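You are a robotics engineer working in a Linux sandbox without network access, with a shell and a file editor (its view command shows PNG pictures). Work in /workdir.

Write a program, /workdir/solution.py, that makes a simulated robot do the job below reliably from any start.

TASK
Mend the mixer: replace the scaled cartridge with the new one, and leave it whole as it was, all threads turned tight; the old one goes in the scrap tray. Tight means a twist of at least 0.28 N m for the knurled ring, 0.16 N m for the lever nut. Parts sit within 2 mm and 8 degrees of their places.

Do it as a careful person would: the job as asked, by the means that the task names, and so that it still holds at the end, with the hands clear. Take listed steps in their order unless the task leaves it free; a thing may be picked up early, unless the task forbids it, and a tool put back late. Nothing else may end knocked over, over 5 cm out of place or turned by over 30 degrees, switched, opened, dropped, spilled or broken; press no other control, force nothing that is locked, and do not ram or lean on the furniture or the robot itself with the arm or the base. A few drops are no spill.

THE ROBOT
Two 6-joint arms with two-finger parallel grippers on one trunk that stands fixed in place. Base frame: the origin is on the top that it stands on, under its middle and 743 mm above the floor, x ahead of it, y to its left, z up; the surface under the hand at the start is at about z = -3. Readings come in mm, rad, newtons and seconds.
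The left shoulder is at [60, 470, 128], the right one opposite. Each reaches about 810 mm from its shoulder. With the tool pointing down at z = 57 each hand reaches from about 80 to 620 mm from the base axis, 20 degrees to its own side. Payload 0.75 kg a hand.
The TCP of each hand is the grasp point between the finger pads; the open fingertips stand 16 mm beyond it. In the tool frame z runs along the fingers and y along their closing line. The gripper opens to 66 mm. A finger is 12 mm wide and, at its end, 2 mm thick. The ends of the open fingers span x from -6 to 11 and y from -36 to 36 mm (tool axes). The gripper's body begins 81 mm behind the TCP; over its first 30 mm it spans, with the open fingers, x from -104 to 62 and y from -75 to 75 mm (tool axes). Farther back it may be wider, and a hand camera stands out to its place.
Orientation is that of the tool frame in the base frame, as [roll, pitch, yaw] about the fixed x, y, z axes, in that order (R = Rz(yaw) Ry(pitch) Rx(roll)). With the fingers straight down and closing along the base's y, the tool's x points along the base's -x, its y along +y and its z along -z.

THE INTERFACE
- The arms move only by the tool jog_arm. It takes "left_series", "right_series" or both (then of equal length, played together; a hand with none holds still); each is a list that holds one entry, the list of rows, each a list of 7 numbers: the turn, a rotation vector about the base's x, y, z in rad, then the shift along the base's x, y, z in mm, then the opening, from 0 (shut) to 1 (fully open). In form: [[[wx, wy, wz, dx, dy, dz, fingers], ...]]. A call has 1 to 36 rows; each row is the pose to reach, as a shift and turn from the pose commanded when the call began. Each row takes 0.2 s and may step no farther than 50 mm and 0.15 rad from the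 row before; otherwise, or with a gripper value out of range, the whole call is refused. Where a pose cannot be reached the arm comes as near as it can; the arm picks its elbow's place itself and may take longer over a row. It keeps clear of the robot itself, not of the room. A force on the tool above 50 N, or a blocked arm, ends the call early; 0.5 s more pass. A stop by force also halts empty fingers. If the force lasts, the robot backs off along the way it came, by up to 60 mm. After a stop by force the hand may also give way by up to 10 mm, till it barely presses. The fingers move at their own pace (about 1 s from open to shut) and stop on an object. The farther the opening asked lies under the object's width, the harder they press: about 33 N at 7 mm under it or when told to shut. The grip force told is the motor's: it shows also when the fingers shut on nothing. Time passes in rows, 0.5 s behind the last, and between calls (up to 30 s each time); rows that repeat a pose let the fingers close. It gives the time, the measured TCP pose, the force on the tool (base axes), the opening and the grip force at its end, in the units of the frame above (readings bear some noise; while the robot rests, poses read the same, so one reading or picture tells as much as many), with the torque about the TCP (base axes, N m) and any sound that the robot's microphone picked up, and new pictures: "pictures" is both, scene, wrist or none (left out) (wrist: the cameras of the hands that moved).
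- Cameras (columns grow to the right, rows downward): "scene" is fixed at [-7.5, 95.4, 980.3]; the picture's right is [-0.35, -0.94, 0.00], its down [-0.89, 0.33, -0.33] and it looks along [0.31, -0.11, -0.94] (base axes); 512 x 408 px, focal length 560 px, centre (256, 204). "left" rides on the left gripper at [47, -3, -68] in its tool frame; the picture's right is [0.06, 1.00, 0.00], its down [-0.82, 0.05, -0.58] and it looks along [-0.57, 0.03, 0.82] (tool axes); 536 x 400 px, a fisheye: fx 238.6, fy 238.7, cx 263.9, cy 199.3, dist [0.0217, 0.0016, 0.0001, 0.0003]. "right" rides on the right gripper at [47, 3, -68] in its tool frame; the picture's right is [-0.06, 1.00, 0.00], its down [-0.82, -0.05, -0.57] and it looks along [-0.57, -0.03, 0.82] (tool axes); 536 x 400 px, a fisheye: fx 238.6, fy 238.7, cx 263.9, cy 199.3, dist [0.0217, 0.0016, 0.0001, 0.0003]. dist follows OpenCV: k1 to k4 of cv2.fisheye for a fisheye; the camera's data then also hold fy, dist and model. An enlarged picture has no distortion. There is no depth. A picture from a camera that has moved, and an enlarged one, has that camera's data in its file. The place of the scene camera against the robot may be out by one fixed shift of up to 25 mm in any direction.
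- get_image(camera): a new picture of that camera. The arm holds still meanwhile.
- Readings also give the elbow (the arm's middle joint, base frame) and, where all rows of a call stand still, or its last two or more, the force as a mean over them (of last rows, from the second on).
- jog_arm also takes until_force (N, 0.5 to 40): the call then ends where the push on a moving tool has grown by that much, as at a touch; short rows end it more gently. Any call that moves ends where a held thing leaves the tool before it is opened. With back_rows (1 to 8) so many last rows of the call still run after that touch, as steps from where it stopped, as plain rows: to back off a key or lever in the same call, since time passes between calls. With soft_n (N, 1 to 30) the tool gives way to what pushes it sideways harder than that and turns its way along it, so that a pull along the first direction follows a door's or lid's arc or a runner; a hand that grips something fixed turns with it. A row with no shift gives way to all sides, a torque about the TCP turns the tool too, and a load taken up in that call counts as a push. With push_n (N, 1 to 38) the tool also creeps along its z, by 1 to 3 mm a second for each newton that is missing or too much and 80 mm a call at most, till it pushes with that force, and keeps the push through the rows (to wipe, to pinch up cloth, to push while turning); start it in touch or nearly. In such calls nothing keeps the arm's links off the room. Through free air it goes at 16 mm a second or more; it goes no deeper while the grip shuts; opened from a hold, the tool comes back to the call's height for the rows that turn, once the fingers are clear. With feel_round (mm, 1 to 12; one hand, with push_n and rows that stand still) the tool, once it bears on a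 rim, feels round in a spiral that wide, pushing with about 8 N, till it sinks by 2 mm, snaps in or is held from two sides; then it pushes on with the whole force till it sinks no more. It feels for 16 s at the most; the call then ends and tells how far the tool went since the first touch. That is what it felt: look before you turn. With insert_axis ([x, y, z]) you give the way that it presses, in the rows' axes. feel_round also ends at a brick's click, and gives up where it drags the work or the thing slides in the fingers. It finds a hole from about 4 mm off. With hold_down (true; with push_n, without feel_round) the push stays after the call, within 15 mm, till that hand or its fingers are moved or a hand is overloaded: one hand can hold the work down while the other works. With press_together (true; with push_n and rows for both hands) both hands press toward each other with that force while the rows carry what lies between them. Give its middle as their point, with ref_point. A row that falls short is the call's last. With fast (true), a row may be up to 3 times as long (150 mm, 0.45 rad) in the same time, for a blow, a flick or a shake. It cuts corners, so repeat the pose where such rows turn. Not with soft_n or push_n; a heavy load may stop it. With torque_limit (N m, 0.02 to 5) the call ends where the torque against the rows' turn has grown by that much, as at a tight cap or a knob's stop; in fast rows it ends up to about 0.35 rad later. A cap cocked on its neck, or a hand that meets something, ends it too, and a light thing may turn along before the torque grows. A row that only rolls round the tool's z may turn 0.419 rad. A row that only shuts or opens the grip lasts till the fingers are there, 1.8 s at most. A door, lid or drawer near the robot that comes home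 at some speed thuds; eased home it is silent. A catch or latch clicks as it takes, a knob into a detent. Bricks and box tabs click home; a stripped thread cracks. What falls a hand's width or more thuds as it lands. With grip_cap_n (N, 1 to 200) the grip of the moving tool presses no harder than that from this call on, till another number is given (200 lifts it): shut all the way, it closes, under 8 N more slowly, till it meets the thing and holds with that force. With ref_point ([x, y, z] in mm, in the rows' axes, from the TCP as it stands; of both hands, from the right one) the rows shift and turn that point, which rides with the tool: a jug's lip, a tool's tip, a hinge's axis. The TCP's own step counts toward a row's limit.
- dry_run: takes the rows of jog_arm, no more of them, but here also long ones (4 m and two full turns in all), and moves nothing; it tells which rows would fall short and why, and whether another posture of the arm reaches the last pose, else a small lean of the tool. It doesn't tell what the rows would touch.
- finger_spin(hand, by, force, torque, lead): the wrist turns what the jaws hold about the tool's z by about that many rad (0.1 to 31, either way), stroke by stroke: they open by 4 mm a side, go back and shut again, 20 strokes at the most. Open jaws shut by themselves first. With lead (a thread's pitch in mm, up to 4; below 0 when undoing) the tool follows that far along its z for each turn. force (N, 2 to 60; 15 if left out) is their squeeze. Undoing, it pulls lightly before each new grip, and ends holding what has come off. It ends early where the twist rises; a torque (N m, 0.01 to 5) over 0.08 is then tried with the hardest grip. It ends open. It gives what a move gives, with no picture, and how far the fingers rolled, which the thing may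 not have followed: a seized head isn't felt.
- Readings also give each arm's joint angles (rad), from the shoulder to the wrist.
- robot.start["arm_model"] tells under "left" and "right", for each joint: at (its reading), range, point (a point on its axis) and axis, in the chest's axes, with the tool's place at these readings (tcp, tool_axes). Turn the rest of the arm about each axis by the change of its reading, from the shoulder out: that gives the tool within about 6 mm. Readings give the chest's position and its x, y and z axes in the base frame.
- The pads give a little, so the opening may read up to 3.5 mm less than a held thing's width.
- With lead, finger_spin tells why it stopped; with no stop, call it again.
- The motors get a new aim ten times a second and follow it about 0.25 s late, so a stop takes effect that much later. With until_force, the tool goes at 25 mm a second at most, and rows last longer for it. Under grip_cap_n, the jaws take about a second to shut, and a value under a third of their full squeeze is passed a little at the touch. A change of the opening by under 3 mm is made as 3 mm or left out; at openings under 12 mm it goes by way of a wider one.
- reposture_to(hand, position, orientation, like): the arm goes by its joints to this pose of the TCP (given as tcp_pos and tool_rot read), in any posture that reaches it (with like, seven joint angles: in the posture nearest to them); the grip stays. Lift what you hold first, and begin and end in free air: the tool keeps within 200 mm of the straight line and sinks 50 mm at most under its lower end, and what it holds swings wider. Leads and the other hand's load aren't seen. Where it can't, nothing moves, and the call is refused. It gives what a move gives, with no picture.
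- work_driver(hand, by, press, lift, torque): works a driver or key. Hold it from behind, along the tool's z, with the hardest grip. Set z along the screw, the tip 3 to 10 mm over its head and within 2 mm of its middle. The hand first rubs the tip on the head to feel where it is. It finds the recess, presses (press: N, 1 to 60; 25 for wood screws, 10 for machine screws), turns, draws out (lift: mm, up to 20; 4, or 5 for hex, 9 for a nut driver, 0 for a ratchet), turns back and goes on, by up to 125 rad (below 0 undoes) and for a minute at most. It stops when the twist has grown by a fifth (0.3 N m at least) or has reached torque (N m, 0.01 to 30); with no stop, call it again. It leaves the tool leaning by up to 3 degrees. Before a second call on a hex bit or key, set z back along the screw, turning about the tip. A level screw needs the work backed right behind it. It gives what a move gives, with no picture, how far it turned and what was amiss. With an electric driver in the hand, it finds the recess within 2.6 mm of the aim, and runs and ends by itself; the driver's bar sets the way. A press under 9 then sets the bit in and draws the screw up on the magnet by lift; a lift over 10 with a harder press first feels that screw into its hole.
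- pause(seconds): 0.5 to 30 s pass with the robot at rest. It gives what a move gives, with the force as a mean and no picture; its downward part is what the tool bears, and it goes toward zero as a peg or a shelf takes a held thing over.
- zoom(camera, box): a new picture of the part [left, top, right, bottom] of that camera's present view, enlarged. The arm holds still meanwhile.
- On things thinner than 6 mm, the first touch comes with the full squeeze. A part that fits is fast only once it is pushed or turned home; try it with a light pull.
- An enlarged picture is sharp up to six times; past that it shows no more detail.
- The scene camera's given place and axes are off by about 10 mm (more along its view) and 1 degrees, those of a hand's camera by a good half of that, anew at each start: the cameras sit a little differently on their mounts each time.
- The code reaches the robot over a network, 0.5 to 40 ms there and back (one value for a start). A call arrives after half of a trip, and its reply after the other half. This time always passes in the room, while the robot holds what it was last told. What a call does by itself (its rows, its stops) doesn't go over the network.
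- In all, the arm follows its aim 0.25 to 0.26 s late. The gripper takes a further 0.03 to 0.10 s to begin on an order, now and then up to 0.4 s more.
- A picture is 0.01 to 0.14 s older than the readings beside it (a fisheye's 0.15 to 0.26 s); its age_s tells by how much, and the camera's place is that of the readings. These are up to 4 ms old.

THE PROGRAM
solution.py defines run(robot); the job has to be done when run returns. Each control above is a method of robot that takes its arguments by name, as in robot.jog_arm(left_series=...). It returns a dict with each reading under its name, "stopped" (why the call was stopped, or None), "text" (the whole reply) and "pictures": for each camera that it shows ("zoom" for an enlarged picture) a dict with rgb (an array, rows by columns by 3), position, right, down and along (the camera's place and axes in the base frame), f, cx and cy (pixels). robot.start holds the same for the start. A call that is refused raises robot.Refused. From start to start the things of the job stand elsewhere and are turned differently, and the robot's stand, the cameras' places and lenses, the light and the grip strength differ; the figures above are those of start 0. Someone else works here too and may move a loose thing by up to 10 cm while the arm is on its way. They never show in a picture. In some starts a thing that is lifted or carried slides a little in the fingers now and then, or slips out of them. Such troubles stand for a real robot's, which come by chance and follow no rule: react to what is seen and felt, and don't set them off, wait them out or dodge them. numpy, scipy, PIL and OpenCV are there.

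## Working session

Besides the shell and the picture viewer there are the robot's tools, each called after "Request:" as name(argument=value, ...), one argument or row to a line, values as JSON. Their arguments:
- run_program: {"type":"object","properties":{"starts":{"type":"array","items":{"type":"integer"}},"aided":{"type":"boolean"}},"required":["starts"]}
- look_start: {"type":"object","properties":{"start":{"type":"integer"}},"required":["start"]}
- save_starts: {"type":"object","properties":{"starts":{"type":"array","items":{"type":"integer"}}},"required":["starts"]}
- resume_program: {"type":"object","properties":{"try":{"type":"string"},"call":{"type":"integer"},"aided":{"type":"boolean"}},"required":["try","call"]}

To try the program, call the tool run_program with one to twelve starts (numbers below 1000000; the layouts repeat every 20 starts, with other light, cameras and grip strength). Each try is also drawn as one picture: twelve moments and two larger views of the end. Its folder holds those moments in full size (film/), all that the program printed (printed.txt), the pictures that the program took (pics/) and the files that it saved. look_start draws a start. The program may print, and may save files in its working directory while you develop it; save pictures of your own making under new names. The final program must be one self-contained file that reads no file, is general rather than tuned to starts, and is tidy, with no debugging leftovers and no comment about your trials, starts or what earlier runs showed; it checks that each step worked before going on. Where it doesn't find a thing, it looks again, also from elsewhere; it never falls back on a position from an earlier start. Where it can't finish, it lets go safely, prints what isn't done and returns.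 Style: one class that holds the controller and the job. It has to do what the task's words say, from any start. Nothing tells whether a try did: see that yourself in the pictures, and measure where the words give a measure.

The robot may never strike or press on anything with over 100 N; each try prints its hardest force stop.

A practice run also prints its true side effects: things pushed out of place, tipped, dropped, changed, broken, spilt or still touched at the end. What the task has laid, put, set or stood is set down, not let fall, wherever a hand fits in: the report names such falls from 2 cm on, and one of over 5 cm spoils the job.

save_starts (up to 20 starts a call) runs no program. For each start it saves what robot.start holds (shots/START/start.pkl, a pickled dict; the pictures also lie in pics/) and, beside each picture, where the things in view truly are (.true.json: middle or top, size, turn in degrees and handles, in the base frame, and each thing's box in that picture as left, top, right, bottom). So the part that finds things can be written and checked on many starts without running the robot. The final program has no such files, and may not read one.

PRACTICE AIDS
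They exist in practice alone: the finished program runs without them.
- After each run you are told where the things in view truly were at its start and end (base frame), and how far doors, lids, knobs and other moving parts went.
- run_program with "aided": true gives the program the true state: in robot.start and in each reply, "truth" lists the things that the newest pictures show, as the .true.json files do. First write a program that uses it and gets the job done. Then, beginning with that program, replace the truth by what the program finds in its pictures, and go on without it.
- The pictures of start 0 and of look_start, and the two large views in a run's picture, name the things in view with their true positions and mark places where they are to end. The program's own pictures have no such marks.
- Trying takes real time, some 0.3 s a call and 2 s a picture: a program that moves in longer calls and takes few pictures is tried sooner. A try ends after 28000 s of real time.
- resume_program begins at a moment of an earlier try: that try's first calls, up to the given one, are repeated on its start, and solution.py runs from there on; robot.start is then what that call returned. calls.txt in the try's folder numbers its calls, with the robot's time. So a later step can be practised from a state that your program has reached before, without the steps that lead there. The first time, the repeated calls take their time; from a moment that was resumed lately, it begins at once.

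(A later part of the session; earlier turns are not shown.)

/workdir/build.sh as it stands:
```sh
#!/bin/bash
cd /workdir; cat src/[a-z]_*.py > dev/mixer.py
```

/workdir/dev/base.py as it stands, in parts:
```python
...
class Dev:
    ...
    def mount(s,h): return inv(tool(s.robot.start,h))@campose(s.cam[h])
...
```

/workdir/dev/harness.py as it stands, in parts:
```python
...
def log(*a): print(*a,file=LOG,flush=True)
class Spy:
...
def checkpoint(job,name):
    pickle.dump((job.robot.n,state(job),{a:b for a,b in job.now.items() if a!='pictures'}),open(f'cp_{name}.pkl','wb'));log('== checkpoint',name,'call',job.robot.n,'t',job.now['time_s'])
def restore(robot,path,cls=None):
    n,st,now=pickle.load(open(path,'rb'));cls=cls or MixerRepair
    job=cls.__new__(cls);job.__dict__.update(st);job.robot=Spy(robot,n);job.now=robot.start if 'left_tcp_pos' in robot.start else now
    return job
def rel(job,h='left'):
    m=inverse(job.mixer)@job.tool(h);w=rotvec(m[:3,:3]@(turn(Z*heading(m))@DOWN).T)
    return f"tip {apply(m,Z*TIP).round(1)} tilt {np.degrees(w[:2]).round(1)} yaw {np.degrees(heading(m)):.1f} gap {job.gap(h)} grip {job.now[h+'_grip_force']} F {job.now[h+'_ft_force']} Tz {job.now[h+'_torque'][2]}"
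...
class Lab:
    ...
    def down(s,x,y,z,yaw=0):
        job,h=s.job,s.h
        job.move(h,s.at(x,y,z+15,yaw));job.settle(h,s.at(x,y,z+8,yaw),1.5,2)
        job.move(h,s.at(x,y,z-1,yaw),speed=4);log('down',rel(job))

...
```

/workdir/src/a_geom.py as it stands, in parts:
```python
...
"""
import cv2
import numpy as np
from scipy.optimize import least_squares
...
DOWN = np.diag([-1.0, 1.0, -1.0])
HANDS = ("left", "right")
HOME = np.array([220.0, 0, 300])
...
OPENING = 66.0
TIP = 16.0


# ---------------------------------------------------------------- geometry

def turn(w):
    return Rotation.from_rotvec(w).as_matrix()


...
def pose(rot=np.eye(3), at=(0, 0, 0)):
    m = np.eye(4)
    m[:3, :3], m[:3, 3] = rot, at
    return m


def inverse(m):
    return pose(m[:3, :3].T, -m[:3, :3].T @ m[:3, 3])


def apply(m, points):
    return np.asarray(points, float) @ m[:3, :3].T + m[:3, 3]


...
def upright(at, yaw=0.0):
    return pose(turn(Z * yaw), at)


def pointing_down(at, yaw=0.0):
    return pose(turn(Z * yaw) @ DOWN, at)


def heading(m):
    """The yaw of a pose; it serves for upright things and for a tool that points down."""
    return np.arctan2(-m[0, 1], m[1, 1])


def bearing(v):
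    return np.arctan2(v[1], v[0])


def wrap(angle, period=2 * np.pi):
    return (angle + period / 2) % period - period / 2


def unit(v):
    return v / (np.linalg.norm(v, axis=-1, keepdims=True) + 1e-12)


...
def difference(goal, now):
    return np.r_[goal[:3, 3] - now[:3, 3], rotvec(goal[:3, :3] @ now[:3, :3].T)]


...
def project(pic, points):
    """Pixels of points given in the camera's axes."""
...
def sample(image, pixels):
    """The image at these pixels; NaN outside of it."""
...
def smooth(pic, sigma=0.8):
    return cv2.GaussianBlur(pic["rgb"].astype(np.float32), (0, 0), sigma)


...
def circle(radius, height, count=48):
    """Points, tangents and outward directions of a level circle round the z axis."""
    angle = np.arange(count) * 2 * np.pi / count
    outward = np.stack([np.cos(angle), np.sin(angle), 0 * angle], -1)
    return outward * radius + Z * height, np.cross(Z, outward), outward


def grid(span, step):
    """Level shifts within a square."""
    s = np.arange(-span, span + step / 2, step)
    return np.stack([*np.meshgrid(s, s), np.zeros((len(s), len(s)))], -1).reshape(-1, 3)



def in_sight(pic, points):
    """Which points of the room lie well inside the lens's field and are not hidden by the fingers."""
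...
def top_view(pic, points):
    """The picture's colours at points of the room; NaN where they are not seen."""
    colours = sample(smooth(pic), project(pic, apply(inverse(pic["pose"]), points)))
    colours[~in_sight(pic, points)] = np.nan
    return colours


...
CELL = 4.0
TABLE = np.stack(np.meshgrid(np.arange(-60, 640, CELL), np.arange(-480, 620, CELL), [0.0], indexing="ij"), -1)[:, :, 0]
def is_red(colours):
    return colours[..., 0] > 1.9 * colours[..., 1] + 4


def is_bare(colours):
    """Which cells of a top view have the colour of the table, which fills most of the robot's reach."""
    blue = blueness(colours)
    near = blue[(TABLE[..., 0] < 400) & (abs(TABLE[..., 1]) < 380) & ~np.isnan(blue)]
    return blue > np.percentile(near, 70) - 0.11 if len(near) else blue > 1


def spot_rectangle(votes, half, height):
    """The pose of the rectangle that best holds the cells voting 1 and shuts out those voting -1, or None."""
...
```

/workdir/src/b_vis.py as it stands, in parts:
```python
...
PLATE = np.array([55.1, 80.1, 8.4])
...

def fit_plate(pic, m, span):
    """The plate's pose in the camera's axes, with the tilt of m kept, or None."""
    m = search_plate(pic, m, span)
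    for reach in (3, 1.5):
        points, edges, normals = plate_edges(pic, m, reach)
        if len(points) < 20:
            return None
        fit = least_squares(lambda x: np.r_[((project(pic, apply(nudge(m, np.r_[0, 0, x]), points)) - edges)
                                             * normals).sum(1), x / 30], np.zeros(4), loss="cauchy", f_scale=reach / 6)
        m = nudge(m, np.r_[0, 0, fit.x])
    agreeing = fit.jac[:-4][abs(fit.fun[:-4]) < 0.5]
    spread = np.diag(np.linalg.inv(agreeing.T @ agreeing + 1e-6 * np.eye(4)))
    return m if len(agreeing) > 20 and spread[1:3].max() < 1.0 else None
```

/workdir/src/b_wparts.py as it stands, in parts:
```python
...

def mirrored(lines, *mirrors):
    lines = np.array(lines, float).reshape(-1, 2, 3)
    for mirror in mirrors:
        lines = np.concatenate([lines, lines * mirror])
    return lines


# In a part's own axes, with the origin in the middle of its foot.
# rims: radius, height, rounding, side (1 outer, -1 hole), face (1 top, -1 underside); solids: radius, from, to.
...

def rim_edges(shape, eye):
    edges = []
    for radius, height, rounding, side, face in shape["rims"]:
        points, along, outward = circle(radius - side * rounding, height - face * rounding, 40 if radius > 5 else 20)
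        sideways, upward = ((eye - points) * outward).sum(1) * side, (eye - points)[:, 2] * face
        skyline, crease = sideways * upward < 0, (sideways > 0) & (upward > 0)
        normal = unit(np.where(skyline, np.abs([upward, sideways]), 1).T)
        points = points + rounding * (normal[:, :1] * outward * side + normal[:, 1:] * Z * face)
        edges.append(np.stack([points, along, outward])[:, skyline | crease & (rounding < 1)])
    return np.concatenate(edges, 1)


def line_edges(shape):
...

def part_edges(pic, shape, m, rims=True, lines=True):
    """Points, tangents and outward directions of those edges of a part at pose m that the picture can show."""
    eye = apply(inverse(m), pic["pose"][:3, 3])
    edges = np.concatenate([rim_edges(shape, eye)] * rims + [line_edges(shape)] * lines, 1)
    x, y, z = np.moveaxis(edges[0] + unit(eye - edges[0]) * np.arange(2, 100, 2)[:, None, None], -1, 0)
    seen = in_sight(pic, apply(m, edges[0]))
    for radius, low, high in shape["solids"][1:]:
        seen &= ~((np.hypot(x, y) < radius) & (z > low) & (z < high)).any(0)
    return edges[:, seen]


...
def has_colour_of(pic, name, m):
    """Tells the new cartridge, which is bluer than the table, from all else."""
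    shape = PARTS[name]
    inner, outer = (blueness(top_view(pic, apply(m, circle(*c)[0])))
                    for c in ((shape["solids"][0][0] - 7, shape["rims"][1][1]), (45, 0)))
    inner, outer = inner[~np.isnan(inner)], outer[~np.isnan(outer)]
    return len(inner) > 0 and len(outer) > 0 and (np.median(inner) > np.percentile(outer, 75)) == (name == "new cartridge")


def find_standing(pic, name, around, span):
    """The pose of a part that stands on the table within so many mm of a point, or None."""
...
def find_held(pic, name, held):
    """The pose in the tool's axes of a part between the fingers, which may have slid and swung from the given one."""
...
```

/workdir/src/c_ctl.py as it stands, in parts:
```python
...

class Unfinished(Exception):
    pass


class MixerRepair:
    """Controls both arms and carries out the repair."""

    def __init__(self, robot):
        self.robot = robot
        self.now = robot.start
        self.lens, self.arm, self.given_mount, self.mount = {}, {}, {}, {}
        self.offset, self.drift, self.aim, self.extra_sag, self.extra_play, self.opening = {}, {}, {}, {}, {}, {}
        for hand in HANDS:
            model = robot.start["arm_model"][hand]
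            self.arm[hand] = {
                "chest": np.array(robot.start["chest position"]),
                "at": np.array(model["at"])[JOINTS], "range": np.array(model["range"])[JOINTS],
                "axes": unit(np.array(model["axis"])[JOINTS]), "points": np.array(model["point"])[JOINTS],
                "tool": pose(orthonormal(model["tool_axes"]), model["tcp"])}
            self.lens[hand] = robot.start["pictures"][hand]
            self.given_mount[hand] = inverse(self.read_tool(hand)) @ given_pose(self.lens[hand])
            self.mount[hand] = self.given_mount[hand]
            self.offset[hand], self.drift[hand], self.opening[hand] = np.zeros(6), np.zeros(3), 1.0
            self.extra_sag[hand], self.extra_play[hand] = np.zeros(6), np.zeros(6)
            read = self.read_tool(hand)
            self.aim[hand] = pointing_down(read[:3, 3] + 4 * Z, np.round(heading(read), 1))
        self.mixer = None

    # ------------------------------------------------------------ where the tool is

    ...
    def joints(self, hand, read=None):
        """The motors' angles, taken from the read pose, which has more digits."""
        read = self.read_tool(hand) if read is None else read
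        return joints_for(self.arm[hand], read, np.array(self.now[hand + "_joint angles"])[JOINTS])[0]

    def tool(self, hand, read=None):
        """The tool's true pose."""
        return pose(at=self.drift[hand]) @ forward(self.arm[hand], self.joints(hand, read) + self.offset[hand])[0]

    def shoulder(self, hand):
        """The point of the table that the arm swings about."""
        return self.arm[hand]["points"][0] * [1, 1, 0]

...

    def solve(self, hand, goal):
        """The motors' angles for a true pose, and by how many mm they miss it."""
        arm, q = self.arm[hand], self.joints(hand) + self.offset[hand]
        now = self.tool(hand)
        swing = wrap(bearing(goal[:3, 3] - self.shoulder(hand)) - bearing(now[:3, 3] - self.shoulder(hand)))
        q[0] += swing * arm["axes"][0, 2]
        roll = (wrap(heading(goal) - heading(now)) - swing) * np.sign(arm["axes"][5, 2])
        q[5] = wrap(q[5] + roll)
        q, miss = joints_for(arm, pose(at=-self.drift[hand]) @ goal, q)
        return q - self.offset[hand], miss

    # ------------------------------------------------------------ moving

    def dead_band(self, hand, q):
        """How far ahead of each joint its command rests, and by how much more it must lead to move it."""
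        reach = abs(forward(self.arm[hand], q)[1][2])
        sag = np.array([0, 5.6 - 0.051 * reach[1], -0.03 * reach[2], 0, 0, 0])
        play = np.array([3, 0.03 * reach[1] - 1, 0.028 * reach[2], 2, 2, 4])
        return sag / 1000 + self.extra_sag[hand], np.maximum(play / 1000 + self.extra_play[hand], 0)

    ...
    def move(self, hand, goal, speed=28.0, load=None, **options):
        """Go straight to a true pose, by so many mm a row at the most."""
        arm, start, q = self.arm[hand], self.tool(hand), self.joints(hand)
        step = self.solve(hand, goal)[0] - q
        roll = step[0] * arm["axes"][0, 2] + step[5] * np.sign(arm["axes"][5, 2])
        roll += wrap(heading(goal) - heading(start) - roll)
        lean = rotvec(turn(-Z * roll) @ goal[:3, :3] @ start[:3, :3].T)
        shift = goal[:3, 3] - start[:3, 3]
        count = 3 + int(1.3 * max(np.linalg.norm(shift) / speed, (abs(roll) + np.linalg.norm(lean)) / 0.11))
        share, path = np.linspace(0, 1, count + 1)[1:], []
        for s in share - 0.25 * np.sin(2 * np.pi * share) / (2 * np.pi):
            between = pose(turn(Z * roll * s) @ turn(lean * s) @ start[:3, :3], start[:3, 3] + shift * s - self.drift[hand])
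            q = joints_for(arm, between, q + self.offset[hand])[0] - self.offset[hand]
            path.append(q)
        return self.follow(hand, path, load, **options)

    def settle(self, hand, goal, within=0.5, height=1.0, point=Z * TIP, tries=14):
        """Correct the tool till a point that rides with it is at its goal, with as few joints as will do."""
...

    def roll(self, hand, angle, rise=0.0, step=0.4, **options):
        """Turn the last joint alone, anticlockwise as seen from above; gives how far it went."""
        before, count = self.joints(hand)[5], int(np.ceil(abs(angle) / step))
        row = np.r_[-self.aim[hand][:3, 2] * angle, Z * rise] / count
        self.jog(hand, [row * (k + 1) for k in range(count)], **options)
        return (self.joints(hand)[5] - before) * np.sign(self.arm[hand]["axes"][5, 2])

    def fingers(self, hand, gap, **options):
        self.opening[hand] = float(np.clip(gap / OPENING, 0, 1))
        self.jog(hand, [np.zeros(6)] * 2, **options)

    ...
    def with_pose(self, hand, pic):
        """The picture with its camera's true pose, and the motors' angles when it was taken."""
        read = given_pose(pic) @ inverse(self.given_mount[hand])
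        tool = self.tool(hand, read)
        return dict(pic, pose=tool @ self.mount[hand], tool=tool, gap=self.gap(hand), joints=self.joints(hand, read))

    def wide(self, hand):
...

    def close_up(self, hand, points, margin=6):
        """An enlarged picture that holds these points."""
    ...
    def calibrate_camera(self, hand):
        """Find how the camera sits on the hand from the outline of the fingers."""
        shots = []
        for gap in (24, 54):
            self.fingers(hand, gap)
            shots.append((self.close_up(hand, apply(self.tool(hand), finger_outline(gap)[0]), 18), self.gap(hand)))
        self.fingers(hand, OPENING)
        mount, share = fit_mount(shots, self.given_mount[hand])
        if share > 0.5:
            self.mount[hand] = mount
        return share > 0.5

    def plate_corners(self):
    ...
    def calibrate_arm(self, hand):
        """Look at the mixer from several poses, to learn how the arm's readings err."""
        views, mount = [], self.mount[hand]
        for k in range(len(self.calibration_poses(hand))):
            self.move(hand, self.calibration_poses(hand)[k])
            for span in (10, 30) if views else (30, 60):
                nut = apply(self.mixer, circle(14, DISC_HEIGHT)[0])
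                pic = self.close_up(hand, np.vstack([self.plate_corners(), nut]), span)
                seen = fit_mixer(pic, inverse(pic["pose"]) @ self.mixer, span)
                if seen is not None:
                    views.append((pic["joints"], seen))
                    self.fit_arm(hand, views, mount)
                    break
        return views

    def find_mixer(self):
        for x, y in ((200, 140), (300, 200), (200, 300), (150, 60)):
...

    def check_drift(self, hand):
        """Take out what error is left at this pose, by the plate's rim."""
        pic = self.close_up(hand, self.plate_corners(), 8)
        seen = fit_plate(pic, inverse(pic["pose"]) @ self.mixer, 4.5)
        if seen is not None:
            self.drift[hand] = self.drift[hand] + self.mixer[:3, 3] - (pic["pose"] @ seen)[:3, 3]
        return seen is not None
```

```bash
cd /workdir && python - <<'EOF'
s=open('src/b_vis.py').read()
s=s[:s.index("\n\ndef fit_plate")]
open('src/b_vis.py','w').write(s)

s=open('src/b_wparts.py').read()
a=s.index("# In a part's own axes");b=s.index("def rim_edges")
s=s[:a]+'''# Each part in its own axes, with the origin in the middle of its foot.
#   rims: radius, height, rounding, side (1 outer, -1 hole), face (1 top, -1 underside)
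#   lines: straight edges, which tell how it is turned; solids: radius, from height, to height
#   seat: its foot's height on the mixer; grip: the fingertips' height on it; width: the gap when it is held
#   ledge: a finger gap at which the fingertips land on it, and the height of that face
#   thread: pitch, the least turns from start to tight, the twist asked for, the twist aimed at, the last steps
CARTRIDGE = {
    "rims": [(17.5, 31, 0.5, 1, 1), (12.5, 50, 0.5, 1, 1), (17.5, 4, 0.5, 1, -1), (1.2, 86.5, 0, 1, 1)],
    "lines": mirrored([[6.5, 1, 50], [10.5, 1, 50], [4.4, 0.5, 71.7], [4.4, 3.5, 71.7], [0.5, 4.4, 71.7], [3.5, 4.4, 71.7]],
                      [1, -1, 1], [-1, 1, 1]),
    "solids": [(17.5, 0, 31), (12.5, 31, 50), (5.3, 50, 70), (3.5, 70, 85)],
    "seat": 70.5, "grip": 40.5, "width": 24.9, "ledge": (17, 50)}
PARTS = {
    "nut": {"rims": [(7.4, 15.1, 0, 1, 1), (11.8, 14.8, 2.5, 1, 1), (11.8, 0.3, 0.5, 1, -1)],
            "lines": mirrored([]), "solids": [(12, 0, 15)],
            "seat": 146.7, "grip": 4.3, "width": 22.8, "ledge": (13, 15), "thread": (1.0, 3.0, 0.16, 0.29, 0.1)},
    "lever": {"rims": [(3.45, 17, 0.3, -1, 1), (23.3, 13.2, 0.5, 1, 1)],
              "lines": mirrored([[-30, 9, 12], [-84, 9, 20.8]], [1, -1, 1]), "solids": [(24, 0, 17)],
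              "seat": 129.7, "grip": 4.5, "width": 47.4, "ledge": (20, 17)},
    "dome": {"rims": [(12.2, 20.6, 0.5, -1, 1), (23.8, 20.4, 10, 1, 1), (23.7, 0.3, 0.5, 1, -1)],
             "lines": mirrored([]), "solids": [(24, 0, 21)],
             "seat": 108.4, "grip": 3.8, "width": 47.0, "ledge": (25, 20.6)},
    "ring": {"rims": [(13.4, 18, 0.5, -1, 1), (20.25, 18.2, 0.5, 1, 1), (20, 8, 0.5, 1, -1)],
             "lines": mirrored([]), "solids": [(20.5, 0, 18)],
             "seat": 100.6, "grip": 10.8, "width": 40.0, "ledge": (31, 18), "thread": (1.5, 2.0, 0.28, 0.46, 0.06)},
    OLD: CARTRIDGE,
    NEW: CARTRIDGE}


'''+s[b:]
s=s.replace('''def mirrored(''','''OLD, NEW = "old cartridge", "new cartridge"


def mirrored(''').replace('(name == "new cartridge")','(name == NEW)')
s=s.replace('''def part_edges(''','''def hull(shape):
    """Points round the top of a part, in its own axes."""
    return np.vstack([circle(radius, top, 16)[0] for radius, _, top in shape["solids"]] + [line_edges(shape)[0] * [1.06, 1, 1]])


def part_edges(''')
s+='''

# ---------------------------------------------------------------- room to move

TRAY = np.array([80.0, 60.0, 30.0])
TRAY_FLOOR = 4.0
HAND_BLOCKS = ((25, 62, 15, 70), (-40, 40, 75, 92), (-135, 0, 35, 95))


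def rectangle(half, height):
    """Points along the sides of a level rectangle."""
    corners = np.array([[1, 1], [1, -1], [-1, -1], [-1, 1], [1, 1]]) * half[:2]
    points = np.vstack([np.linspace(a, b, 2 + int(np.linalg.norm(b - a) / 7)) for a, b in zip(corners, corners[1:])])
    return np.c_[points, np.full(len(points), height)]


def column(radius, heights):
    return np.vstack([circle(radius, height, int(radius))[0] for height in heights])


MIXER_HULL = np.vstack([rectangle(PLATE, PLATE[2]), rectangle([50, 13], 88) - 74 * X, column(24, (40, 75, 108))])
POST_HULL = np.vstack([column(58, [50]), column(45, [90]), column(28, range(100, 500, 50))])


def level_distance(a, b):
    return np.linalg.norm((np.asarray(a) - b)[..., :2], axis=-1)


def overlap(obstacles, m, gap, margin, carried=None):
    """By how much a tool at pose m must rise to keep a margin from these points. Carried: points in its axes."""
    x, y, z = apply(inverse(m), obstacles[level_distance(obstacles, m[:3, 3]) < 150 + margin]).T
    side = abs(y) - gap / 2 - margin
    finger = np.max([(side - 2) / 0.45, (-x - 3 - margin) / 0.42, (x - 8 - margin) / 0.3, 0 * x], 0)
    underside = np.where((side < 26) & (abs(x) < 30 + margin), np.minimum(finger, 55), np.inf)
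    for low, high, half, above in HAND_BLOCKS:
        below = (x > low - margin) & (x < high + margin) & (abs(y) < half + margin)
        underside[below] = np.minimum(underside[below], above)
    if carried is not None and len(x):
        below = level_distance(np.c_[x, y][:, None], carried[:, :2]).min(1) < margin + 4
        underside[below] = TIP - carried[:, 2].max()
    return np.max(TIP - z - underside, initial=-1000) + margin / 2


def spot_tray(pics):
    """The pose of the scrap tray's rim, or None."""
    views = [top_view(pic, TABLE + Z * TRAY[2]) for pic in pics]
    seen = np.sum([~np.isnan(colours[..., 0]) for colours in views], 0)
    red = np.sum([is_red(colours) for colours in views], 0)
    return spot_rectangle((2 * red - seen) / np.maximum(seen, 1), TRAY, 0)
'''
open('src/b_wparts.py','w').write(s)

s=open('src/c_ctl.py').read()
s=s[:s.index("    def check_drift")]
s=s.replace('''        self.mixer = None

''','''        self.mixer = self.tray = self.bare = self.clutter = None
        self.floor, self.places, self.tops, self.held = {}, {}, {}, {}

''',1)
s=s.replace('''            between = pose(turn(Z * roll * s) @ turn(lean * s) @ start[:3, :3], start[:3, 3] + shift * s - self.drift[hand])
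''','''            at = start[:3, 3] + shift * s
            at[2] = min(at[2], self.ceiling(hand, at))
            between = pose(turn(Z * roll * s) @ turn(lean * s) @ start[:3, :3], at - self.drift[hand])
''')
s=s.replace('''        step = self.solve(hand, goal)[0] - q
        roll = step[0] * arm["axes"][0, 2] + step[5] * np.sign(arm["axes"][5, 2])
        roll += wrap(heading(goal) - heading(start) - roll)
''','''        roll = self.unwound(hand, goal) - self.unwound(hand, start)
''')
a=s.index("    def solve(");b=s.index("    # ------------------------------------------------------------ moving")
s=s[:a]+'''    def reach(self, hand, at):
        return level_distance(at, self.shoulder(hand))

    def ceiling(self, hand, at):
        """How high the tool can be at this place, pointing down."""
        return np.sqrt(max(598 ** 2 - self.reach(hand, at - self.drift[hand]) ** 2, 130 ** 2)) - 72

    def outward(self, hand, at):
        """The tool's heading at this place when the last joint is in the middle of its range."""
        return bearing(at - self.shoulder(hand))

    def unwound(self, hand, m):
        middle = self.outward(hand, m[:3, 3])
        return middle + wrap(heading(m) - middle)

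'''+s[b:]
s=s.replace('''                    break
        return views
''','''                    break
        if len(views) < (4 if hand == "left" else 1):
            raise Unfinished(f"the {hand} hand could not make out the mixer")
        self.floor[hand] = self.mixer[2, 3] - 1
''')
s=s.replace('''class Unfinished(Exception):
    pass
''','''class Unfinished(Exception):
    """The job cannot go on."""


class Dropped(Exception):
    """A part has left the fingers."""
''')
s=s.replace('''        return dict(pic, pose=tool @ self.mount[hand], tool=tool, gap=self.gap(hand), joints=self.joints(hand, read))
''','''        return dict(pic, pose=tool @ self.mount[hand], tool=tool, gap=self.gap(hand), joints=self.joints(hand, read),
                    held=self.held.get(hand))
''')
s=s.replace('''            self.mount[hand] = mount
        return share > 0.5
''','''            self.mount[hand] = mount
''')
open('src/c_ctl.py','w').write(s)

s=open('src/a_geom.py').read()
s=s.replace('''    colours[~in_sight(pic, points)] = np.nan
''','''    colours[~in_sight(pic, points)] = np.nan
''').replace('''    colours = sample(smooth(pic), project(pic, apply(inverse(pic["pose"]), points)))
''','''    image = smooth(pic)
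    if pic.get("held"):
        name, m = pic["held"]
        corners = np.vstack([hull(PARTS[name]) * [1.25, 1.25, height] for height in (-0.2, 1.1)])
        pixels = project(pic, apply(inverse(pic["pose"]) @ pic["tool"] @ m, corners))
        cv2.fillConvexPoly(image, cv2.convexHull(pixels.astype(np.int32)), (np.nan,) * 3)
    colours = sample(image, project(pic, apply(inverse(pic["pose"]), points)))
''')
s=s.replace('''    return blue > np.percentile(near, 70) - 0.11 if len(near) else blue > 1''','''    return abs(blue - np.percentile(near, 70)) < 0.11 if len(near) else blue > 1''')
s=s.replace('''def heading(m):''','''def raised(m, height):
    return pose(at=Z * height) @ m


def heading(m):''')
open('src/a_geom.py','w').write(s)
EOF
cat > src/d_job.py <<'EOF'
    # ------------------------------------------------------------ the table and what stands on it

    def lookouts(self, hand):
        """Poses from which a hand's camera sees all of the table that it reaches."""
        side = -1 if hand == "left" else 1
        return [pointing_down(self.shoulder(hand) + turn(Z * side * angle) @ X * reach + Z * 275, side * angle)
                for reach, angle in ((440, 1.25), (440, 0.65), (440, 0.05), (230, 1.05), (230, 0.2))]

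    def survey(self):
        """Calibrate both arms, and find the mixer, the new cartridge, the tray and the bare table."""
        self.go_home("right")
        for hand in HANDS:
            self.calibrate_camera(hand)
        self.find_mixer()
        pics, spare = [], (None, SURE)
        for hand in HANDS:
            self.calibrate_arm(hand)
            for m in self.lookouts(hand):
                self.move(hand, m)
                pics.append(self.wide(hand))
                spare = max(spare, self.look_for(hand, NEW, m[:3, 3], 165), key=lambda found: found[1])
            self.go_home(hand)
        self.places = {name: self.seat(name) for name in PARTS if name != NEW}
        self.places[NEW], self.tray = spare[0], spot_tray(pics)
        if self.places[NEW] is None or self.tray is None:
            raise Unfinished("the new cartridge or the scrap tray was not found")
        self.bare = np.any([cv2.morphologyEx(is_bare(top_view(pic, TABLE)).astype(np.uint8), cv2.MORPH_OPEN, np.ones((4, 4)))
                            for pic in pics], 0)
        self.map_clutter()

    def map_clutter(self):
        """Whatever else hides the table is taken to rise steeply from its border."""
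        known = self.bare | (level_distance(TABLE, 0) < 80)
        for m, half in ((self.mixer, PLATE), (self.mixer @ pose(at=-74 * X), [50, 13]), (self.tray, TRAY)):
            known |= (abs(apply(inverse(m), TABLE)[..., :2]) < np.add(half[:2], 25)).all(-1)
        for m in self.places.values():
            known |= level_distance(TABLE, m[:3, 3]) < 35
        depth = cv2.distanceTransform((~known).astype(np.uint8), cv2.DIST_L2, 5)[::2, ::2] * CELL
        self.clutter = (TABLE[::2, ::2] + Z * np.minimum(1.6 * depth, 270)[..., None])[depth > CELL]

    def obstacles(self, but=None):
        return np.vstack([self.clutter, POST_HULL, apply(self.mixer, MIXER_HULL), apply(self.tray, rectangle(TRAY, TRAY[2]))]
                         + [apply(m, hull(PARTS[name])) for name, m in self.places.items() if name != but])

    def seat(self, name):
        return raised(self.mixer, PARTS[name]["seat"])

    def ground(self, hand, at):
        """The point of the table, the plate or the tray's floor that lies under this one."""
        height = self.floor[hand]
        for m, half, above in ((self.mixer, PLATE, PLATE[2]), (self.tray, TRAY, TRAY_FLOOR)):
            if m is not None and (abs(apply(inverse(m), at)[:2]) < half[:2]).all():
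                height += above
        return np.r_[at[:2], height]

    def look_for(self, hand, name, around, span):
        """The pose of a part that stands within so many mm of a point, and how well it was seen."""
        around = self.ground(hand, around)
        box = [around + shift + hull(PARTS[name]) @ turn(Z * k * np.pi / 2) for shift in grid(span, span) for k in range(4)]
        return find_standing(self.close_up(hand, np.vstack(box)), name, around, span)

    # ------------------------------------------------------------ getting about

    def carried(self, hand):
        """The outline of the held part's foot, in the tool's axes."""
        if hand in self.held:
            name, m = self.held[hand]
            return apply(m, hull(PARTS[name]) * [1, 1, 0])

    def go_home(self, hand):
        home = pointing_down(self.shoulder(hand) + HOME)
        if self.clutter is None:
            self.move(hand, home)
        else:
            self.travel(hand, home)

    def travel(self, hand, goal):
        """Go up, across and down to a pose, over all that stands on the table."""
        start, obstacles = self.tool(hand), self.obstacles()
        ends = [np.r_[m[:3, 3] * [1, 1, 0], self.unwound(hand, m)] for m in (start, goal)]
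        height = max(start[2, 3], goal[2, 3])
        for *at, yaw in np.linspace(*ends, 16):
            needed = overlap(obstacles[obstacles[:, 2] < 280], pointing_down(at, yaw), self.gap(hand), 16, self.carried(hand))
            height = max(height, min(needed, 250))
        for m, speed in ((start, 20), (goal, 28)):
            over = raised(m, min(height, self.ceiling(hand, m[:3, 3])) - m[2, 3])
            if abs(difference(over, self.tool(hand)) / [4, 4, 4, 0.04, 0.04, 0.04]).max() > 1:
                self.move(hand, over, speed)
                self.check_held(hand)
        if self.tool(hand)[2, 3] > goal[2, 3] + 4:
            self.move(hand, goal, 20)
            self.check_held(hand)

    def descend(self, hand, goal, within=0.6):
        """From straight above, go down to a pose in free air."""
        if self.tool(hand)[2, 3] > goal[2, 3] + 4:
            self.settle(hand, raised(goal, self.tool(hand)[2, 3] - goal[2, 3]), 1.2, 4)
            self.move(hand, goal, 8)
        self.settle(hand, goal, within, 1.2)

    def press(self, hand, goal, force=6.0, wiggle=0.0):
        """Creep down to a pose, or till the tool stands still under this force; gives how far it is short."""
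        load, stalls = 0.0, 0
        for k in range(60):
            before = self.tool(hand)[2, 3] - goal[2, 3]
            if before < 0 or stalls > 1:
                break
            self.move(hand, raised(goal, before - 2.5) @ upright((0, 0, 0), wiggle * (-1) ** k), load=load)
            progress = before + goal[2, 3] - self.tool(hand)[2, 3]
            stalls = stalls + 1 if load >= force and progress < 0.4 else 0
            load = np.clip(load + (2.5 - progress) * (1.3 + force / 40), 0, force)
        return self.tool(hand)[2, 3] - goal[2, 3]

    def relax(self, hand):
        self.move(hand, self.tool(hand), load=0)

    def rise(self, hand, height):
        self.move(hand, raised(self.tool(hand), height), 10, load=0)

    # ------------------------------------------------------------ holding and carrying

    def grasp_pose(self, name, m, yaw, lean=0.0):
        """The tool's pose for gripping a part that stands at m."""
        tips = pointing_down(m[:3, 3] + Z * PARTS[name]["grip"], yaw)
        return tips @ pose(turn(Y * lean), -5 * Z) @ pose(at=(5 - TIP) * Z)

    def grip(self, hand, name, m):
        """Shut the fingers on a part at pose m; tells whether they hold it."""
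        self.fingers(hand, 0)
        if abs(self.gap(hand) - PARTS[name]["width"]) > 3:
            self.fingers(hand, PARTS[name]["width"] + SPARE_GAP)
            return False
        held = inverse(self.tool(hand)) @ m
        held[1, 3] = 0
        self.held[hand] = name, held
        self.places.pop(name, None)
        return True

    def release(self, hand):
        """Let go of the held part where it rests."""
        name, held = self.held.pop(hand)
        self.relax(hand)
        m = self.tool(hand) @ held
        self.places[name] = upright(m[:3, 3], heading(m))
        self.fingers(hand, PARTS[name]["width"] + SPARE_GAP)

    def check_held(self, hand):
        if hand in self.held and self.gap(hand) < PARTS[self.held[hand][0]]["width"] - 8:
            name, held = self.held.pop(hand)
            self.places[name] = upright(self.ground(hand, (self.tool(hand) @ held)[:3, 3]))
            raise Dropped(name)

    def look_at_held(self, hand):
        """See whether the part has slid in the fingers; tells whether it still sits well enough to be fitted."""
        self.check_held(hand)
        name, held = self.held[hand]
        shape = PARTS[name]
        box = np.vstack([circle(radius + 12, height, 8)[0] for radius, *heights in shape["solids"] for height in heights])
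        seen, score = find_held(self.close_up(hand, apply(self.tool(hand) @ held, np.vstack([box, hull(shape) * 0.7]))), name, held)
        change = difference(seen, held)
        if score > 0.4 and (abs(change / [1.5, 9, 2.5, 9, 0.06, 9]) > 1).any():
            self.held[hand] = name, seen
        held = self.held[hand][1]
        return abs(held[0, 2]) < 0.06 and abs(held[0, 3]) < 2 and abs(held[2, 3] - TIP - shape["grip"]) < 3

    def best_grasp(self, hand, name, m):
        """The pose for gripping a part on the table that leaves the hand the most room."""
        middle, obstacles = self.outward(hand, m[:3, 3]), self.obstacles(but=name)
        turns = sorted(np.arange(-2.5, 2.6, 0.25), key=abs)
        if name == "lever":
            turns = [t for t in wrap(heading(m) - middle + np.array([0, np.pi])) if abs(t) < 2.8]
        for margin, lean in ((20, 0), (12, 0), (7, 0), (7, 0.3), (7, -0.3), (3, 0), (3, 0.3), (3, -0.3), (0, 0)):
            for t in turns:
                grasp = self.grasp_pose(name, m, middle + t, lean)
                if overlap(obstacles, grasp, PARTS[name]["width"] + SPARE_GAP, margin) < 0:
                    return middle + t, lean
        raise Unfinished(f"there is no room to grip the {name}")

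    def search(self, hand, name):
        """Find a part that is not where it was left: round that place first, then all over the table."""
        self.fingers(hand, OPENING)
        at = self.places[name][:3, 3]
        yaw = self.outward(hand, at)
        near = self.shoulder(hand) + turn(Z * yaw) @ X * np.clip(self.reach(hand, at), 200, 470)
        near = pointing_down([max(near[0], 170), near[1], 260], yaw)
        other = HANDS[hand == "left"]
        for eye, poses in ((hand, [near] + self.lookouts(hand)), (other, self.lookouts(other))):
            for m in poses:
                self.travel(eye, m)
                found, score = self.look_for(eye, name, m[:3, 3], 165)
                if score > SURE:
                    self.places[name] = found
                    if eye == other:
                        self.go_home(other)
                    return
            self.go_home(eye)
        raise Unfinished(f"the {name} was not found")

    def pick(self, hand, name):
        """Take a part up from the table; tells whether that worked. If it has been moved, it is searched for."""
        shape, m = PARTS[name], self.places[name]
        m = upright(self.ground(hand, m[:3, 3]), heading(m))
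        yaw, lean = self.best_grasp(hand, name, m)
        above = hull(shape)[:, 2].max() - shape["grip"] + 18
        self.fingers(hand, shape["width"] + SPARE_GAP)
        self.travel(hand, raised(self.grasp_pose(name, m, yaw, lean), above))
        for limit in (12, 4):
            seen, score = self.look_for(hand, name, m[:3, 3], 15)
            if score < SURE or level_distance(seen[:3, 3], m[:3, 3]) > limit or (
                    name == "lever" and abs(wrap(heading(seen) - heading(m))) > 0.15):
                self.rise(hand, above if limit == 4 else 0)
                if score < SURE:
                    self.search(hand, name)
                else:
                    self.places[name] = seen
                return False
            self.places[name] = m = seen
            self.descend(hand, self.grasp_pose(name, m, yaw, lean))
        if not self.grip(hand, name, m):
            self.rise(hand, above)
            return False
        obstacles = self.obstacles()
        nearest = min(obstacles[obstacles[:, 2] > 40], key=lambda p: level_distance(p, m[:3, 3]))
        aside = max(shape["solids"][0][0] + 12 - level_distance(nearest, m[:3, 3]), 0)
        self.rise(hand, 12)
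        self.move(hand, pose(at=unit((m[:3, 3] - nearest) * [1, 1, 0]) * aside) @ self.tool(hand))
        return True

    def spots(self, hand, purpose):
        """Points at which a part may be set down, the best first."""
        cells = TABLE[::3, ::3].reshape(-1, 3)
        reach = self.reach(hand, cells)
        if purpose == "tray":
            fit = (abs(apply(inverse(self.tray), cells)[:, :2]) < TRAY[:2] - 32).all(1) & (reach < FAR)
            cost = level_distance(cells, self.tray[:3, 3]) + 2 * np.maximum(reach - 480, 0)
        else:
            space = cv2.distanceTransform(self.bare.astype(np.uint8), cv2.DIST_L2, 5)[::3, ::3].ravel() * CELL
            if purpose == "between":
                cost = reach = np.maximum(*(self.reach(h, cells) for h in HANDS))
            else:
                cost = level_distance(cells, self.mixer[:3, 3]) + np.maximum(abs(reach - 340) - 70, 0)
            fit = (space > 28) & (reach > 210) & (reach < FAR)
        return [self.ground(hand, at) for at in cells[fit][np.argsort(cost[fit])]]

    def plan_spot(self, hand, purpose):
        """The tool's pose for setting the held part down: in the tray, between the arms or aside. Or None."""
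        (name, held), obstacles, spots = self.held[hand], self.obstacles(), self.spots(hand, purpose)
        shape, own = PARTS[name], heading(pose(DOWN) @ held)
        for margin in (28, 18, 9) if purpose == "aside" else (18, 9):
            for at in spots:
                if level_distance(obstacles, at).min() < shape["solids"][0][0] + margin + 15 * (purpose == "aside"):
                    continue
                for t in (0, 0.5, -0.5, 1, -1, 1.5, -1.5, 2, -2):
                    m = upright(at, self.outward(hand, at) + t + own) @ inverse(held)
                    if overlap(obstacles, m, shape["width"] + SPARE_GAP, margin, self.carried(hand)) < 0:
                        return m

    def spot_is_as_known(self, hand, purpose, at):
        """Look whether the tray is still there, or the table still bare; what has changed is noted."""
        pic = self.wide(hand)
        if purpose == "tray":
            known, seen = self.tray, spot_tray([pic])
            self.tray = known if seen is None else seen
            return level_distance(self.tray[:3, 3], known[:3, 3]) < 9 and abs(wrap(heading(self.tray) - heading(known), np.pi)) < 0.15
        colours = top_view(pic, TABLE)
        taken = (level_distance(TABLE, at) < 32) & ~np.isnan(colours[..., 0]) & ~is_bare(colours)
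        if taken.sum() > 12:
            self.bare &= ~taken
            self.map_clutter()
        return taken.sum() <= 12

    def set_down(self, hand, *purposes):
        """Stand the held part at a free spot, for the first of these purposes that has one; gives that purpose."""
        for _ in range(5):
            purpose, m = next(((p, m) for p in purposes if (m := self.plan_spot(hand, p)) is not None), (None, None))
            if m is None:
                break
            place = m @ self.held[hand][1]
            self.travel(hand, raised(m, 140 if purpose == "tray" else 100))
            if not self.spot_is_as_known(hand, purpose, place[:3, 3]):
                continue
            self.move(hand, raised(m, 30), 16)
            self.look_at_held(hand)
            m = place @ inverse(self.held[hand][1])
            self.move(hand, raised(m, 9), 8)
            self.check_held(hand)
            short = self.press(hand, raised(m, -12), force=3)
            self.floor[hand] += 0.5 * np.clip(short - 12, -3, 3)
            above = hull(PARTS[self.held[hand][0]])[:, 2].max() - PARTS[self.held[hand][0]]["grip"] + 12
            self.release(hand)
            self.rise(hand, above)
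            return purpose
        raise Unfinished(f"there is no free spot for the {self.held[hand][0]}")

    def fetch(self, name):
        """Get a part from the table into the left hand; the right hand brings it nearer if need be."""
        for _ in range(8):
            at = self.places[name][:3, 3]
            if self.reach("left", at) < FAR + 10:
                if self.pick("left", name):
                    return
            else:
                self.go_home("left")
                if self.pick("right", name):
                    self.set_down("right", "between")
                self.go_home("right")
        raise Unfinished(f"the {name} could not be picked up")

    # ------------------------------------------------------------ work on the mixer

    def on_axis(self, height, yaw=None):
        """The left tool's pose with its fingertips on the mixer's axis, at this height above the table."""
        return pointing_down(self.mixer[:3, 3] + Z * (height + TIP), heading(self.mixer) if yaw is None else yaw)

    def tip_height(self):
        return self.tool("left")[2, 3] - TIP - self.mixer[2, 3]

    def feel_foot(self, name, force=3.0):
        """The height of the foot of the mixer's topmost part, felt by resting the fingertips on it."""
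        gap, ledge = PARTS[name]["ledge"]
        top = PARTS[name]["seat"] + ledge
        if level_distance(self.tool("left")[:3, 3], self.mixer[:3, 3]) > 6:
            self.travel("left", self.on_axis(180))
        start = max(self.places[name][2, 3] - self.mixer[2, 3] + ledge, top) + 8
        self.move("left", self.on_axis(max(self.tip_height(), start + 6), heading(self.tool("left"))), 10, load=0)
        self.move("left", self.on_axis(self.tip_height()))
        self.fingers("left", gap)
        self.descend("left", self.on_axis(start), 1.0)
        self.press("left", self.on_axis(top - 8), force)
        self.relax("left")
        foot = self.tip_height() - ledge
        self.rise("left", 8)
        return foot

    def grip_on_mixer(self, name, foot, yaw=None):
        """Grip the mixer's topmost part, whose foot is at this height."""
        goal = self.on_axis(max(foot + PARTS[name]["grip"], 111), yaw)
        self.fingers("left", PARTS[name]["width"] + SPARE_GAP)
        self.roll("left", self.unwound("left", goal) - self.unwound("left", self.tool("left")))
        self.descend("left", goal, 0.7)
        if not self.grip("left", name, raised(self.mixer, foot)):
            raise Unfinished(f"the {name} could not be gripped on the mixer")

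    def unscrew(self, name, foot):
        """Undo a threaded part stroke by stroke, till a light pull lifts it."""
        lead = PARTS[name]["thread"][0] * STROKE / (2 * np.pi)
        start = self.outward("left", self.mixer[:3, 3]) - STROKE / 2
        for stroke in range(12):
            self.grip_on_mixer(name, min(foot + stroke * lead, PARTS[name]["seat"] + 4), start)
            gripped = self.tip_height()
            self.rise("left", 1.5)
            self.roll("left", STROKE, lead)
            self.rise("left", 6)
            if self.tip_height() > gripped + 4.5 and self.gap("left") > PARTS[name]["width"] - 3:
                return
            self.release("left")
        raise Unfinished(f"the {name} does not come off its thread")

    def draw_out(self, name, foot):
        """Pull a cartridge out of its bore, twisting it where it sticks."""
        self.grip_on_mixer(name, foot)
        pull, twist, offset = 0.0, 0.0, self.tip_height() - foot
        for k in range(80):
            before = self.tip_height()
            if before - offset > 110:
                return
            self.move("left", self.on_axis(before + 3, heading(self.mixer) + twist), load=-pull)
            if self.gap("left") < PARTS[name]["width"] - 3:
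                raise Unfinished(f"the fingers slip off the {name}")
            progress = self.tip_height() - before
            if pull >= 18 and progress < 1.5:
                twist = (-1) ** k * (0.3 if before - offset > CARTRIDGE["seat"] + 4 else 0.08)
            pull = np.clip(pull + 1.5 * (3 - progress), 0, 18)
        raise Unfinished(f"the {name} is stuck")

    def take_off(self, name, foot):
        """Take the mixer's topmost part off, and hold it above the mixer."""
        if "thread" in PARTS[name]:
            self.unscrew(name, foot)
        elif PARTS[name] is CARTRIDGE:
            self.draw_out(name, foot)
        else:
            self.grip_on_mixer(name, foot)
        clear = 122 if PARTS[name] is CARTRIDGE else 168
        self.move("left", self.on_axis(clear + PARTS[name]["grip"], heading(self.tool("left"))), 8, load=0)
        self.check_held("left")

    def lower_onto(self, name):
        """Lower the held part onto the mixer, feeling round if it catches; tells whether it went in."""
        shape, held = PARTS[name], self.held["left"][1]
        middle, own = self.outward("left", self.mixer[:3, 3]), heading(pose(DOWN) @ held)
        if "thread" in shape:
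            yaw = middle + STROKE / 2 + own
        else:
            yaw = middle + own + wrap(heading(self.mixer) - own - middle, 2 * np.pi if name == "lever" else np.pi)
        mouth = {NEW: 108, "ring": 121, "dome": 121}.get(name, 157)

        def tool_for(foot, shift=(0, 0), twist=0.0):
            return upright(self.mixer[:3, 3] + [*shift, foot], yaw + twist) @ inverse(self.held["left"][1])
        self.travel("left", tool_for(124 if name == NEW else 172))
        if not self.look_at_held("left"):
            return False
        caught = 100 if name == NEW else shape["seat"] + (6.5 if "thread" in shape else 2.5)
        for k in range(9):
            shift = (turn(Z * 2.4 * k) @ X * 0.9 * np.sqrt(k))[:2]
            twist = 0.05 * (0, 1, -1)[k % 3] * (name == "lever")
            if k == 0:
                self.descend("left", tool_for(mouth + 6), 0.5)
            else:
                self.rise("left", 4)
                self.settle("left", tool_for((self.tool("left") @ held)[2, 3] - self.mixer[2, 3], shift, twist), 0.5, 1.5)
            self.check_held("left")
            goal = tool_for(shape["seat"] - 6, shift, twist)
            foot = shape["seat"] - 6 + self.press("left", goal, 6)
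            if name == NEW and foot < 107:
                foot = shape["seat"] - 6 + self.press("left", goal, 30)
            if foot < caught:
                return True
        self.rise("left", (124 if name == NEW else 172) - foot)
        return False

    def twist(self):
        return self.now["left_torque"][2]

    def screw_on(self, name):
        """Turn the held part down its thread, stroke by stroke, and tighten it; tells whether it got tight."""
        pitch, turns, needed, aim, step = PARTS[name]["thread"]
        start, turned, running = self.outward("left", self.mixer[:3, 3]) + STROKE / 2, 0.0, []
        for _ in range(12):
            self.move("left", self.on_axis(self.tip_height() - 1.5, start), load=3)
            left = STROKE
            while left > 0:
                angle = min(0.4 if turned < 2 * np.pi * turns else step, left + 0.01)
                self.roll("left", -angle, -angle * pitch / (2 * np.pi))
                left, turned = left - angle, turned + angle
                running.append(self.twist())
                drag = min(np.median(running), 0.12)
                if self.twist() > drag + 0.14:
                    reached = self.tighten(drag + aim) - drag
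                    if reached > 0.14:
                        self.release("left")
                        return reached > needed + 0.03
            self.release("left")
            self.grip_on_mixer(name, PARTS[name]["seat"] + max(4 - turned * pitch / (2 * np.pi), 1), start)
        self.release("left")
        return False

    def tighten(self, twist):
        """Turn on in small steps till this twist is felt twice running or the pads slip; gives the twist reached."""
        felt = [self.twist()]
        for _ in range(16):
            self.roll("left", -0.03 if felt[-1] < twist else -0.005)
            felt.append(self.twist())
            if min(felt[-2:]) > twist or max(felt[-2:]) < 0.1 or level_distance(self.tool("left")[:3, 3], self.mixer[:3, 3]) > 3.5:
                break
        return max(np.minimum(felt[1:], felt[:-1]))

    def push_home(self):
        """Press the new cartridge down, and turn it to and fro if it rides on its key; gives its foot's height."""
        foot = self.feel_foot(NEW, 30)
        for wiggle in (0.1, 0.25, 0.5):
            if foot < self.tops[OLD] + 0.9:
                break
            self.grip_on_mixer(NEW, foot)
            self.press("left", self.on_axis(self.tip_height() - foot + self.tops[OLD] + 0.7), 28, wiggle)
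            self.release("left")
            foot = self.feel_foot(NEW, 30)
        return foot

    # ------------------------------------------------------------ the steps of the job

    def remove(self, name):
        self.tops[name] = self.feel_foot(name)
        try:
            self.take_off(name, self.tops[name])
            if name != OLD:
                self.set_down("left", "aside")
        except Dropped:
            self.search("left", name)

    def scrap(self):
        """Take the old cartridge to the tray, by way of the table and the right hand if it is out of reach."""
        hand = "left"
        for _ in range(8):
            try:
                if hand in self.held or self.pick(hand, OLD):
                    if self.set_down(hand, "tray", "between") == "tray":
                        self.go_home("right")
                        return
                    self.go_home(hand)
                    hand = HANDS[hand == "left"]
            except Dropped:
                self.search(hand, OLD)
            if self.reach(hand, self.places[OLD][:3, 3]) > FAR + 10:
                self.go_home(hand)
                hand = HANDS[hand == "left"]
        raise Unfinished("the old cartridge could not be brought to the tray")

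    def fit(self, name):
        """Put a part on the mixer, and feel that it sits as low as it should."""
        for _ in range(6):
            try:
                if "left" not in self.held:
                    self.fetch(name)
                if not self.lower_onto(name):
                    self.set_down("left", "aside")
                    continue
                if "thread" in PARTS[name]:
                    tight = self.screw_on(name)
                else:
                    tight = True
                    self.release("left")
                foot = self.push_home() if name == NEW else self.feel_foot(name)
                if tight and foot < self.tops[OLD if name == NEW else name] + 1.2:
                    self.places[name] = self.seat(name)
                    return
                self.take_off(name, foot)
            except Dropped:
                self.go_home("right")
                self.search("left", name)
        raise Unfinished(f"the {name} could not be fitted")

    def steps(self):
        return ([("look over the table", self.survey)]
                + [(f"take off the {name}", partial(self.remove, name)) for name in ("nut", "lever", "dome", "ring", OLD)]
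                + [("put the old cartridge in the tray", self.scrap)]
                + [(f"fit the {name}", partial(self.fit, name)) for name in (NEW, "ring", "dome", "lever", "nut")])
EOF
python - <<'EOF'
s=open('/workdir/src/a_geom.py').read()
s=s.replace('''import cv2
''','''from functools import partial

import cv2
''').replace('''TIP = 16.0
''','''TIP = 16.0
SPARE_GAP = 15.0
STROKE = 4.9
FAR = 520.0
SURE = 0.6
''')
open('/workdir/src/a_geom.py','w').write(s)
s=open('/workdir/src/c_ctl.py').read()
s=s.replace("int(np.ceil(abs(angle) / step))","int(abs(angle) / 0.41) + 1").replace("rise=0.0, step=0.4, ","rise=0.0, ")
open('/workdir/src/c_ctl.py','w').write(s)
EOF
./build.sh
cat > dev/drive.py <<'EOF'
"""Runs the job's steps with logging, pictures and checkpoints."""
from harness import *
import harness
def brief(v):
    if isinstance(v,np.ndarray): return f"{v[:3,3].round(1)}@{np.degrees(heading(v)):.0f}" if v.shape==(4,4) else str(v.round(1))
    if isinstance(v,(tuple,list)): return '('+', '.join(brief(a) for a in v)+')'
    if isinstance(v,(float,np.floating)): return f'{v:.2f}'
    return str(v)
DEPTH=[0];PICS=[];TW=[]
def flush():
    if TW: log(' '*DEPTH[0]+'  rolls',' '.join(TW));TW.clear()
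def traced(name,enter=False):
    f=getattr(MixerRepair,name)
    def g(self,*a,**k):
        flush()
        if enter: log(' '*DEPTH[0]+f'> {name}',*map(brief,a))
        DEPTH[0]+=1
        try: r=f(self,*a,**k)
        finally: DEPTH[0]-=1
        flush();h=a[0] if a and isinstance(a[0],str) and a[0] in HANDS else 'left';ex=''
        if name in('press','grip','release','tighten'): ex=rel(self,h)
        if name in('look_at_held','grip') and h in self.held: m=self.held[h][1];ex+=f' held {m[:3,3].round(1)} pitch {np.degrees(m[0,2]):.1f}'
        log(' '*DEPTH[0]+f'[{self.robot.n}] {name}',*map(brief,a),'->',brief(r),ex);return r
    return g
class Dev(MixerRepair):
    def with_pose(s,hand,pic):
        p=MixerRepair.with_pose(s,hand,pic);PICS.append(dict(n=s.robot.n,hand=hand,pic=p,mixer=s.mixer,truth=copy.deepcopy(s.robot.truth)));return p
    def roll(s,hand,angle,*a,**k):
        r=MixerRepair.roll(s,hand,angle,*a,**k)
        if hand in s.held: TW.append(('*' if abs(angle)>.3 else '')+f"{round(100*s.twist())}")
        return r
    def move(s,hand,goal,speed=28.,load=None,**k):
        r=MixerRepair.move(s,hand,goal,speed,load,**k)
        if s.mixer is not None: print(s.robot.n,hand,load if load is None else round(load),rel(s,hand),file=MOVES,flush=True)
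        return r
MOVES=open('moves.txt','w')
for n in 'look_for press grip release look_at_held best_grasp plan_spot spot_is_as_known feel_foot tighten'.split(): setattr(Dev,n,traced(n))
for n in 'search pick set_down unscrew draw_out lower_onto screw_on push_home'.split(): setattr(Dev,n,traced(n,True))
_fh=mixer.find_held
def fh(pic,name,held):
    m,sc=_fh(pic,name,held);log(' '*DEPTH[0]+f' seen {m[:3,3].round(1)} pitch {np.degrees(m[0,2]):.1f} dyaw {np.degrees(difference(m,held)[5]):.1f} score {sc:.2f}');return m,sc
mixer.find_held=fh
def drive(robot,cp=None,last=99,cls=Dev):
    t0=time.time()
    job=restore(robot,cp,cls) if cp else cls(Spy(robot))
    try:
        for k,(what,step) in enumerate(job.steps()):
            if k<job.__dict__.get('done',0) or k>last: continue
            log('#',k,what);step();job.done=k+1;checkpoint(job,str(k))
            if k==0:
                log('mixer',brief(job.mixer),'new',brief(job.places[NEW]),'tray',brief(job.tray),'offs',*[np.degrees(job.offset[h]).round(1) for h in HANDS],job.drift['right'].round(1))
        job.go_home('left')
        print('done',{k:round(v,1) for k,v in job.tops.items()})
    except Exception as e:
        log(traceback.format_exc());print('FAILED',what,repr(e))
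    finally:
        flush();pickle.dump(PICS,open('pics.pkl','wb'));pickle.dump(job.robot.hist,open('hist.pkl','wb'));log('real',round(time.time()-t0))
    return job
EOF
cat > solution.py <<'EOF'
import sys; sys.path.insert(0,'/workdir/dev')
from drive import *
def run(robot):
    drive(robot)
EOF
df -h /workdir | tail -1
```

```text
/dev/vda        252G  2.1G   80G   3% /
```

Request:
run_program(
  starts=[0],
  aided=true,
)

```text
start 0: the program ran to its end; ended at 143 s after 113 calls; force stops 0; side effects: none; picture: runs/030_start0/film.png
truly, at the start (base frame, mm): new cartridge middle [203.0, -136.0, 41.0], turned -110.0 degrees; mixer lever middle [250.0, 59.0, 138.0], turned -93.0 degrees; dome cover middle [282.0, 57.0, 116.0], turned -93.0 degrees; lever nut middle [282.0, 57.0, 151.0], turned -93.0 degrees; scrap tray top [331.0, -168.0, 1.0], turned -111.0 degrees; scrap tray middle [331.0, -168.0, 12.0], turned -111.0 degrees; leaflet middle [606.0, 2.0, 130.0], turned -98.0 degrees
truly, at the end (base frame, mm): new cartridge middle [203.0, -136.0, 41.0], turned -110.0 degrees; mixer lever middle [250.0, 59.0, 138.0], turned -93.0 degrees; dome cover middle [282.0, 57.0, 116.0], turned -93.0 degrees; lever nut middle [282.0, 57.0, 151.0], turned -93.0 degrees; scrap tray top [331.0, -168.0, 1.0], turned -111.0 degrees; scrap tray middle [331.0, -168.0, 12.0], turned -111.0 degrees
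FAILED look over the table Unfinished('the new cartridge or the scrap tray was not found')
```

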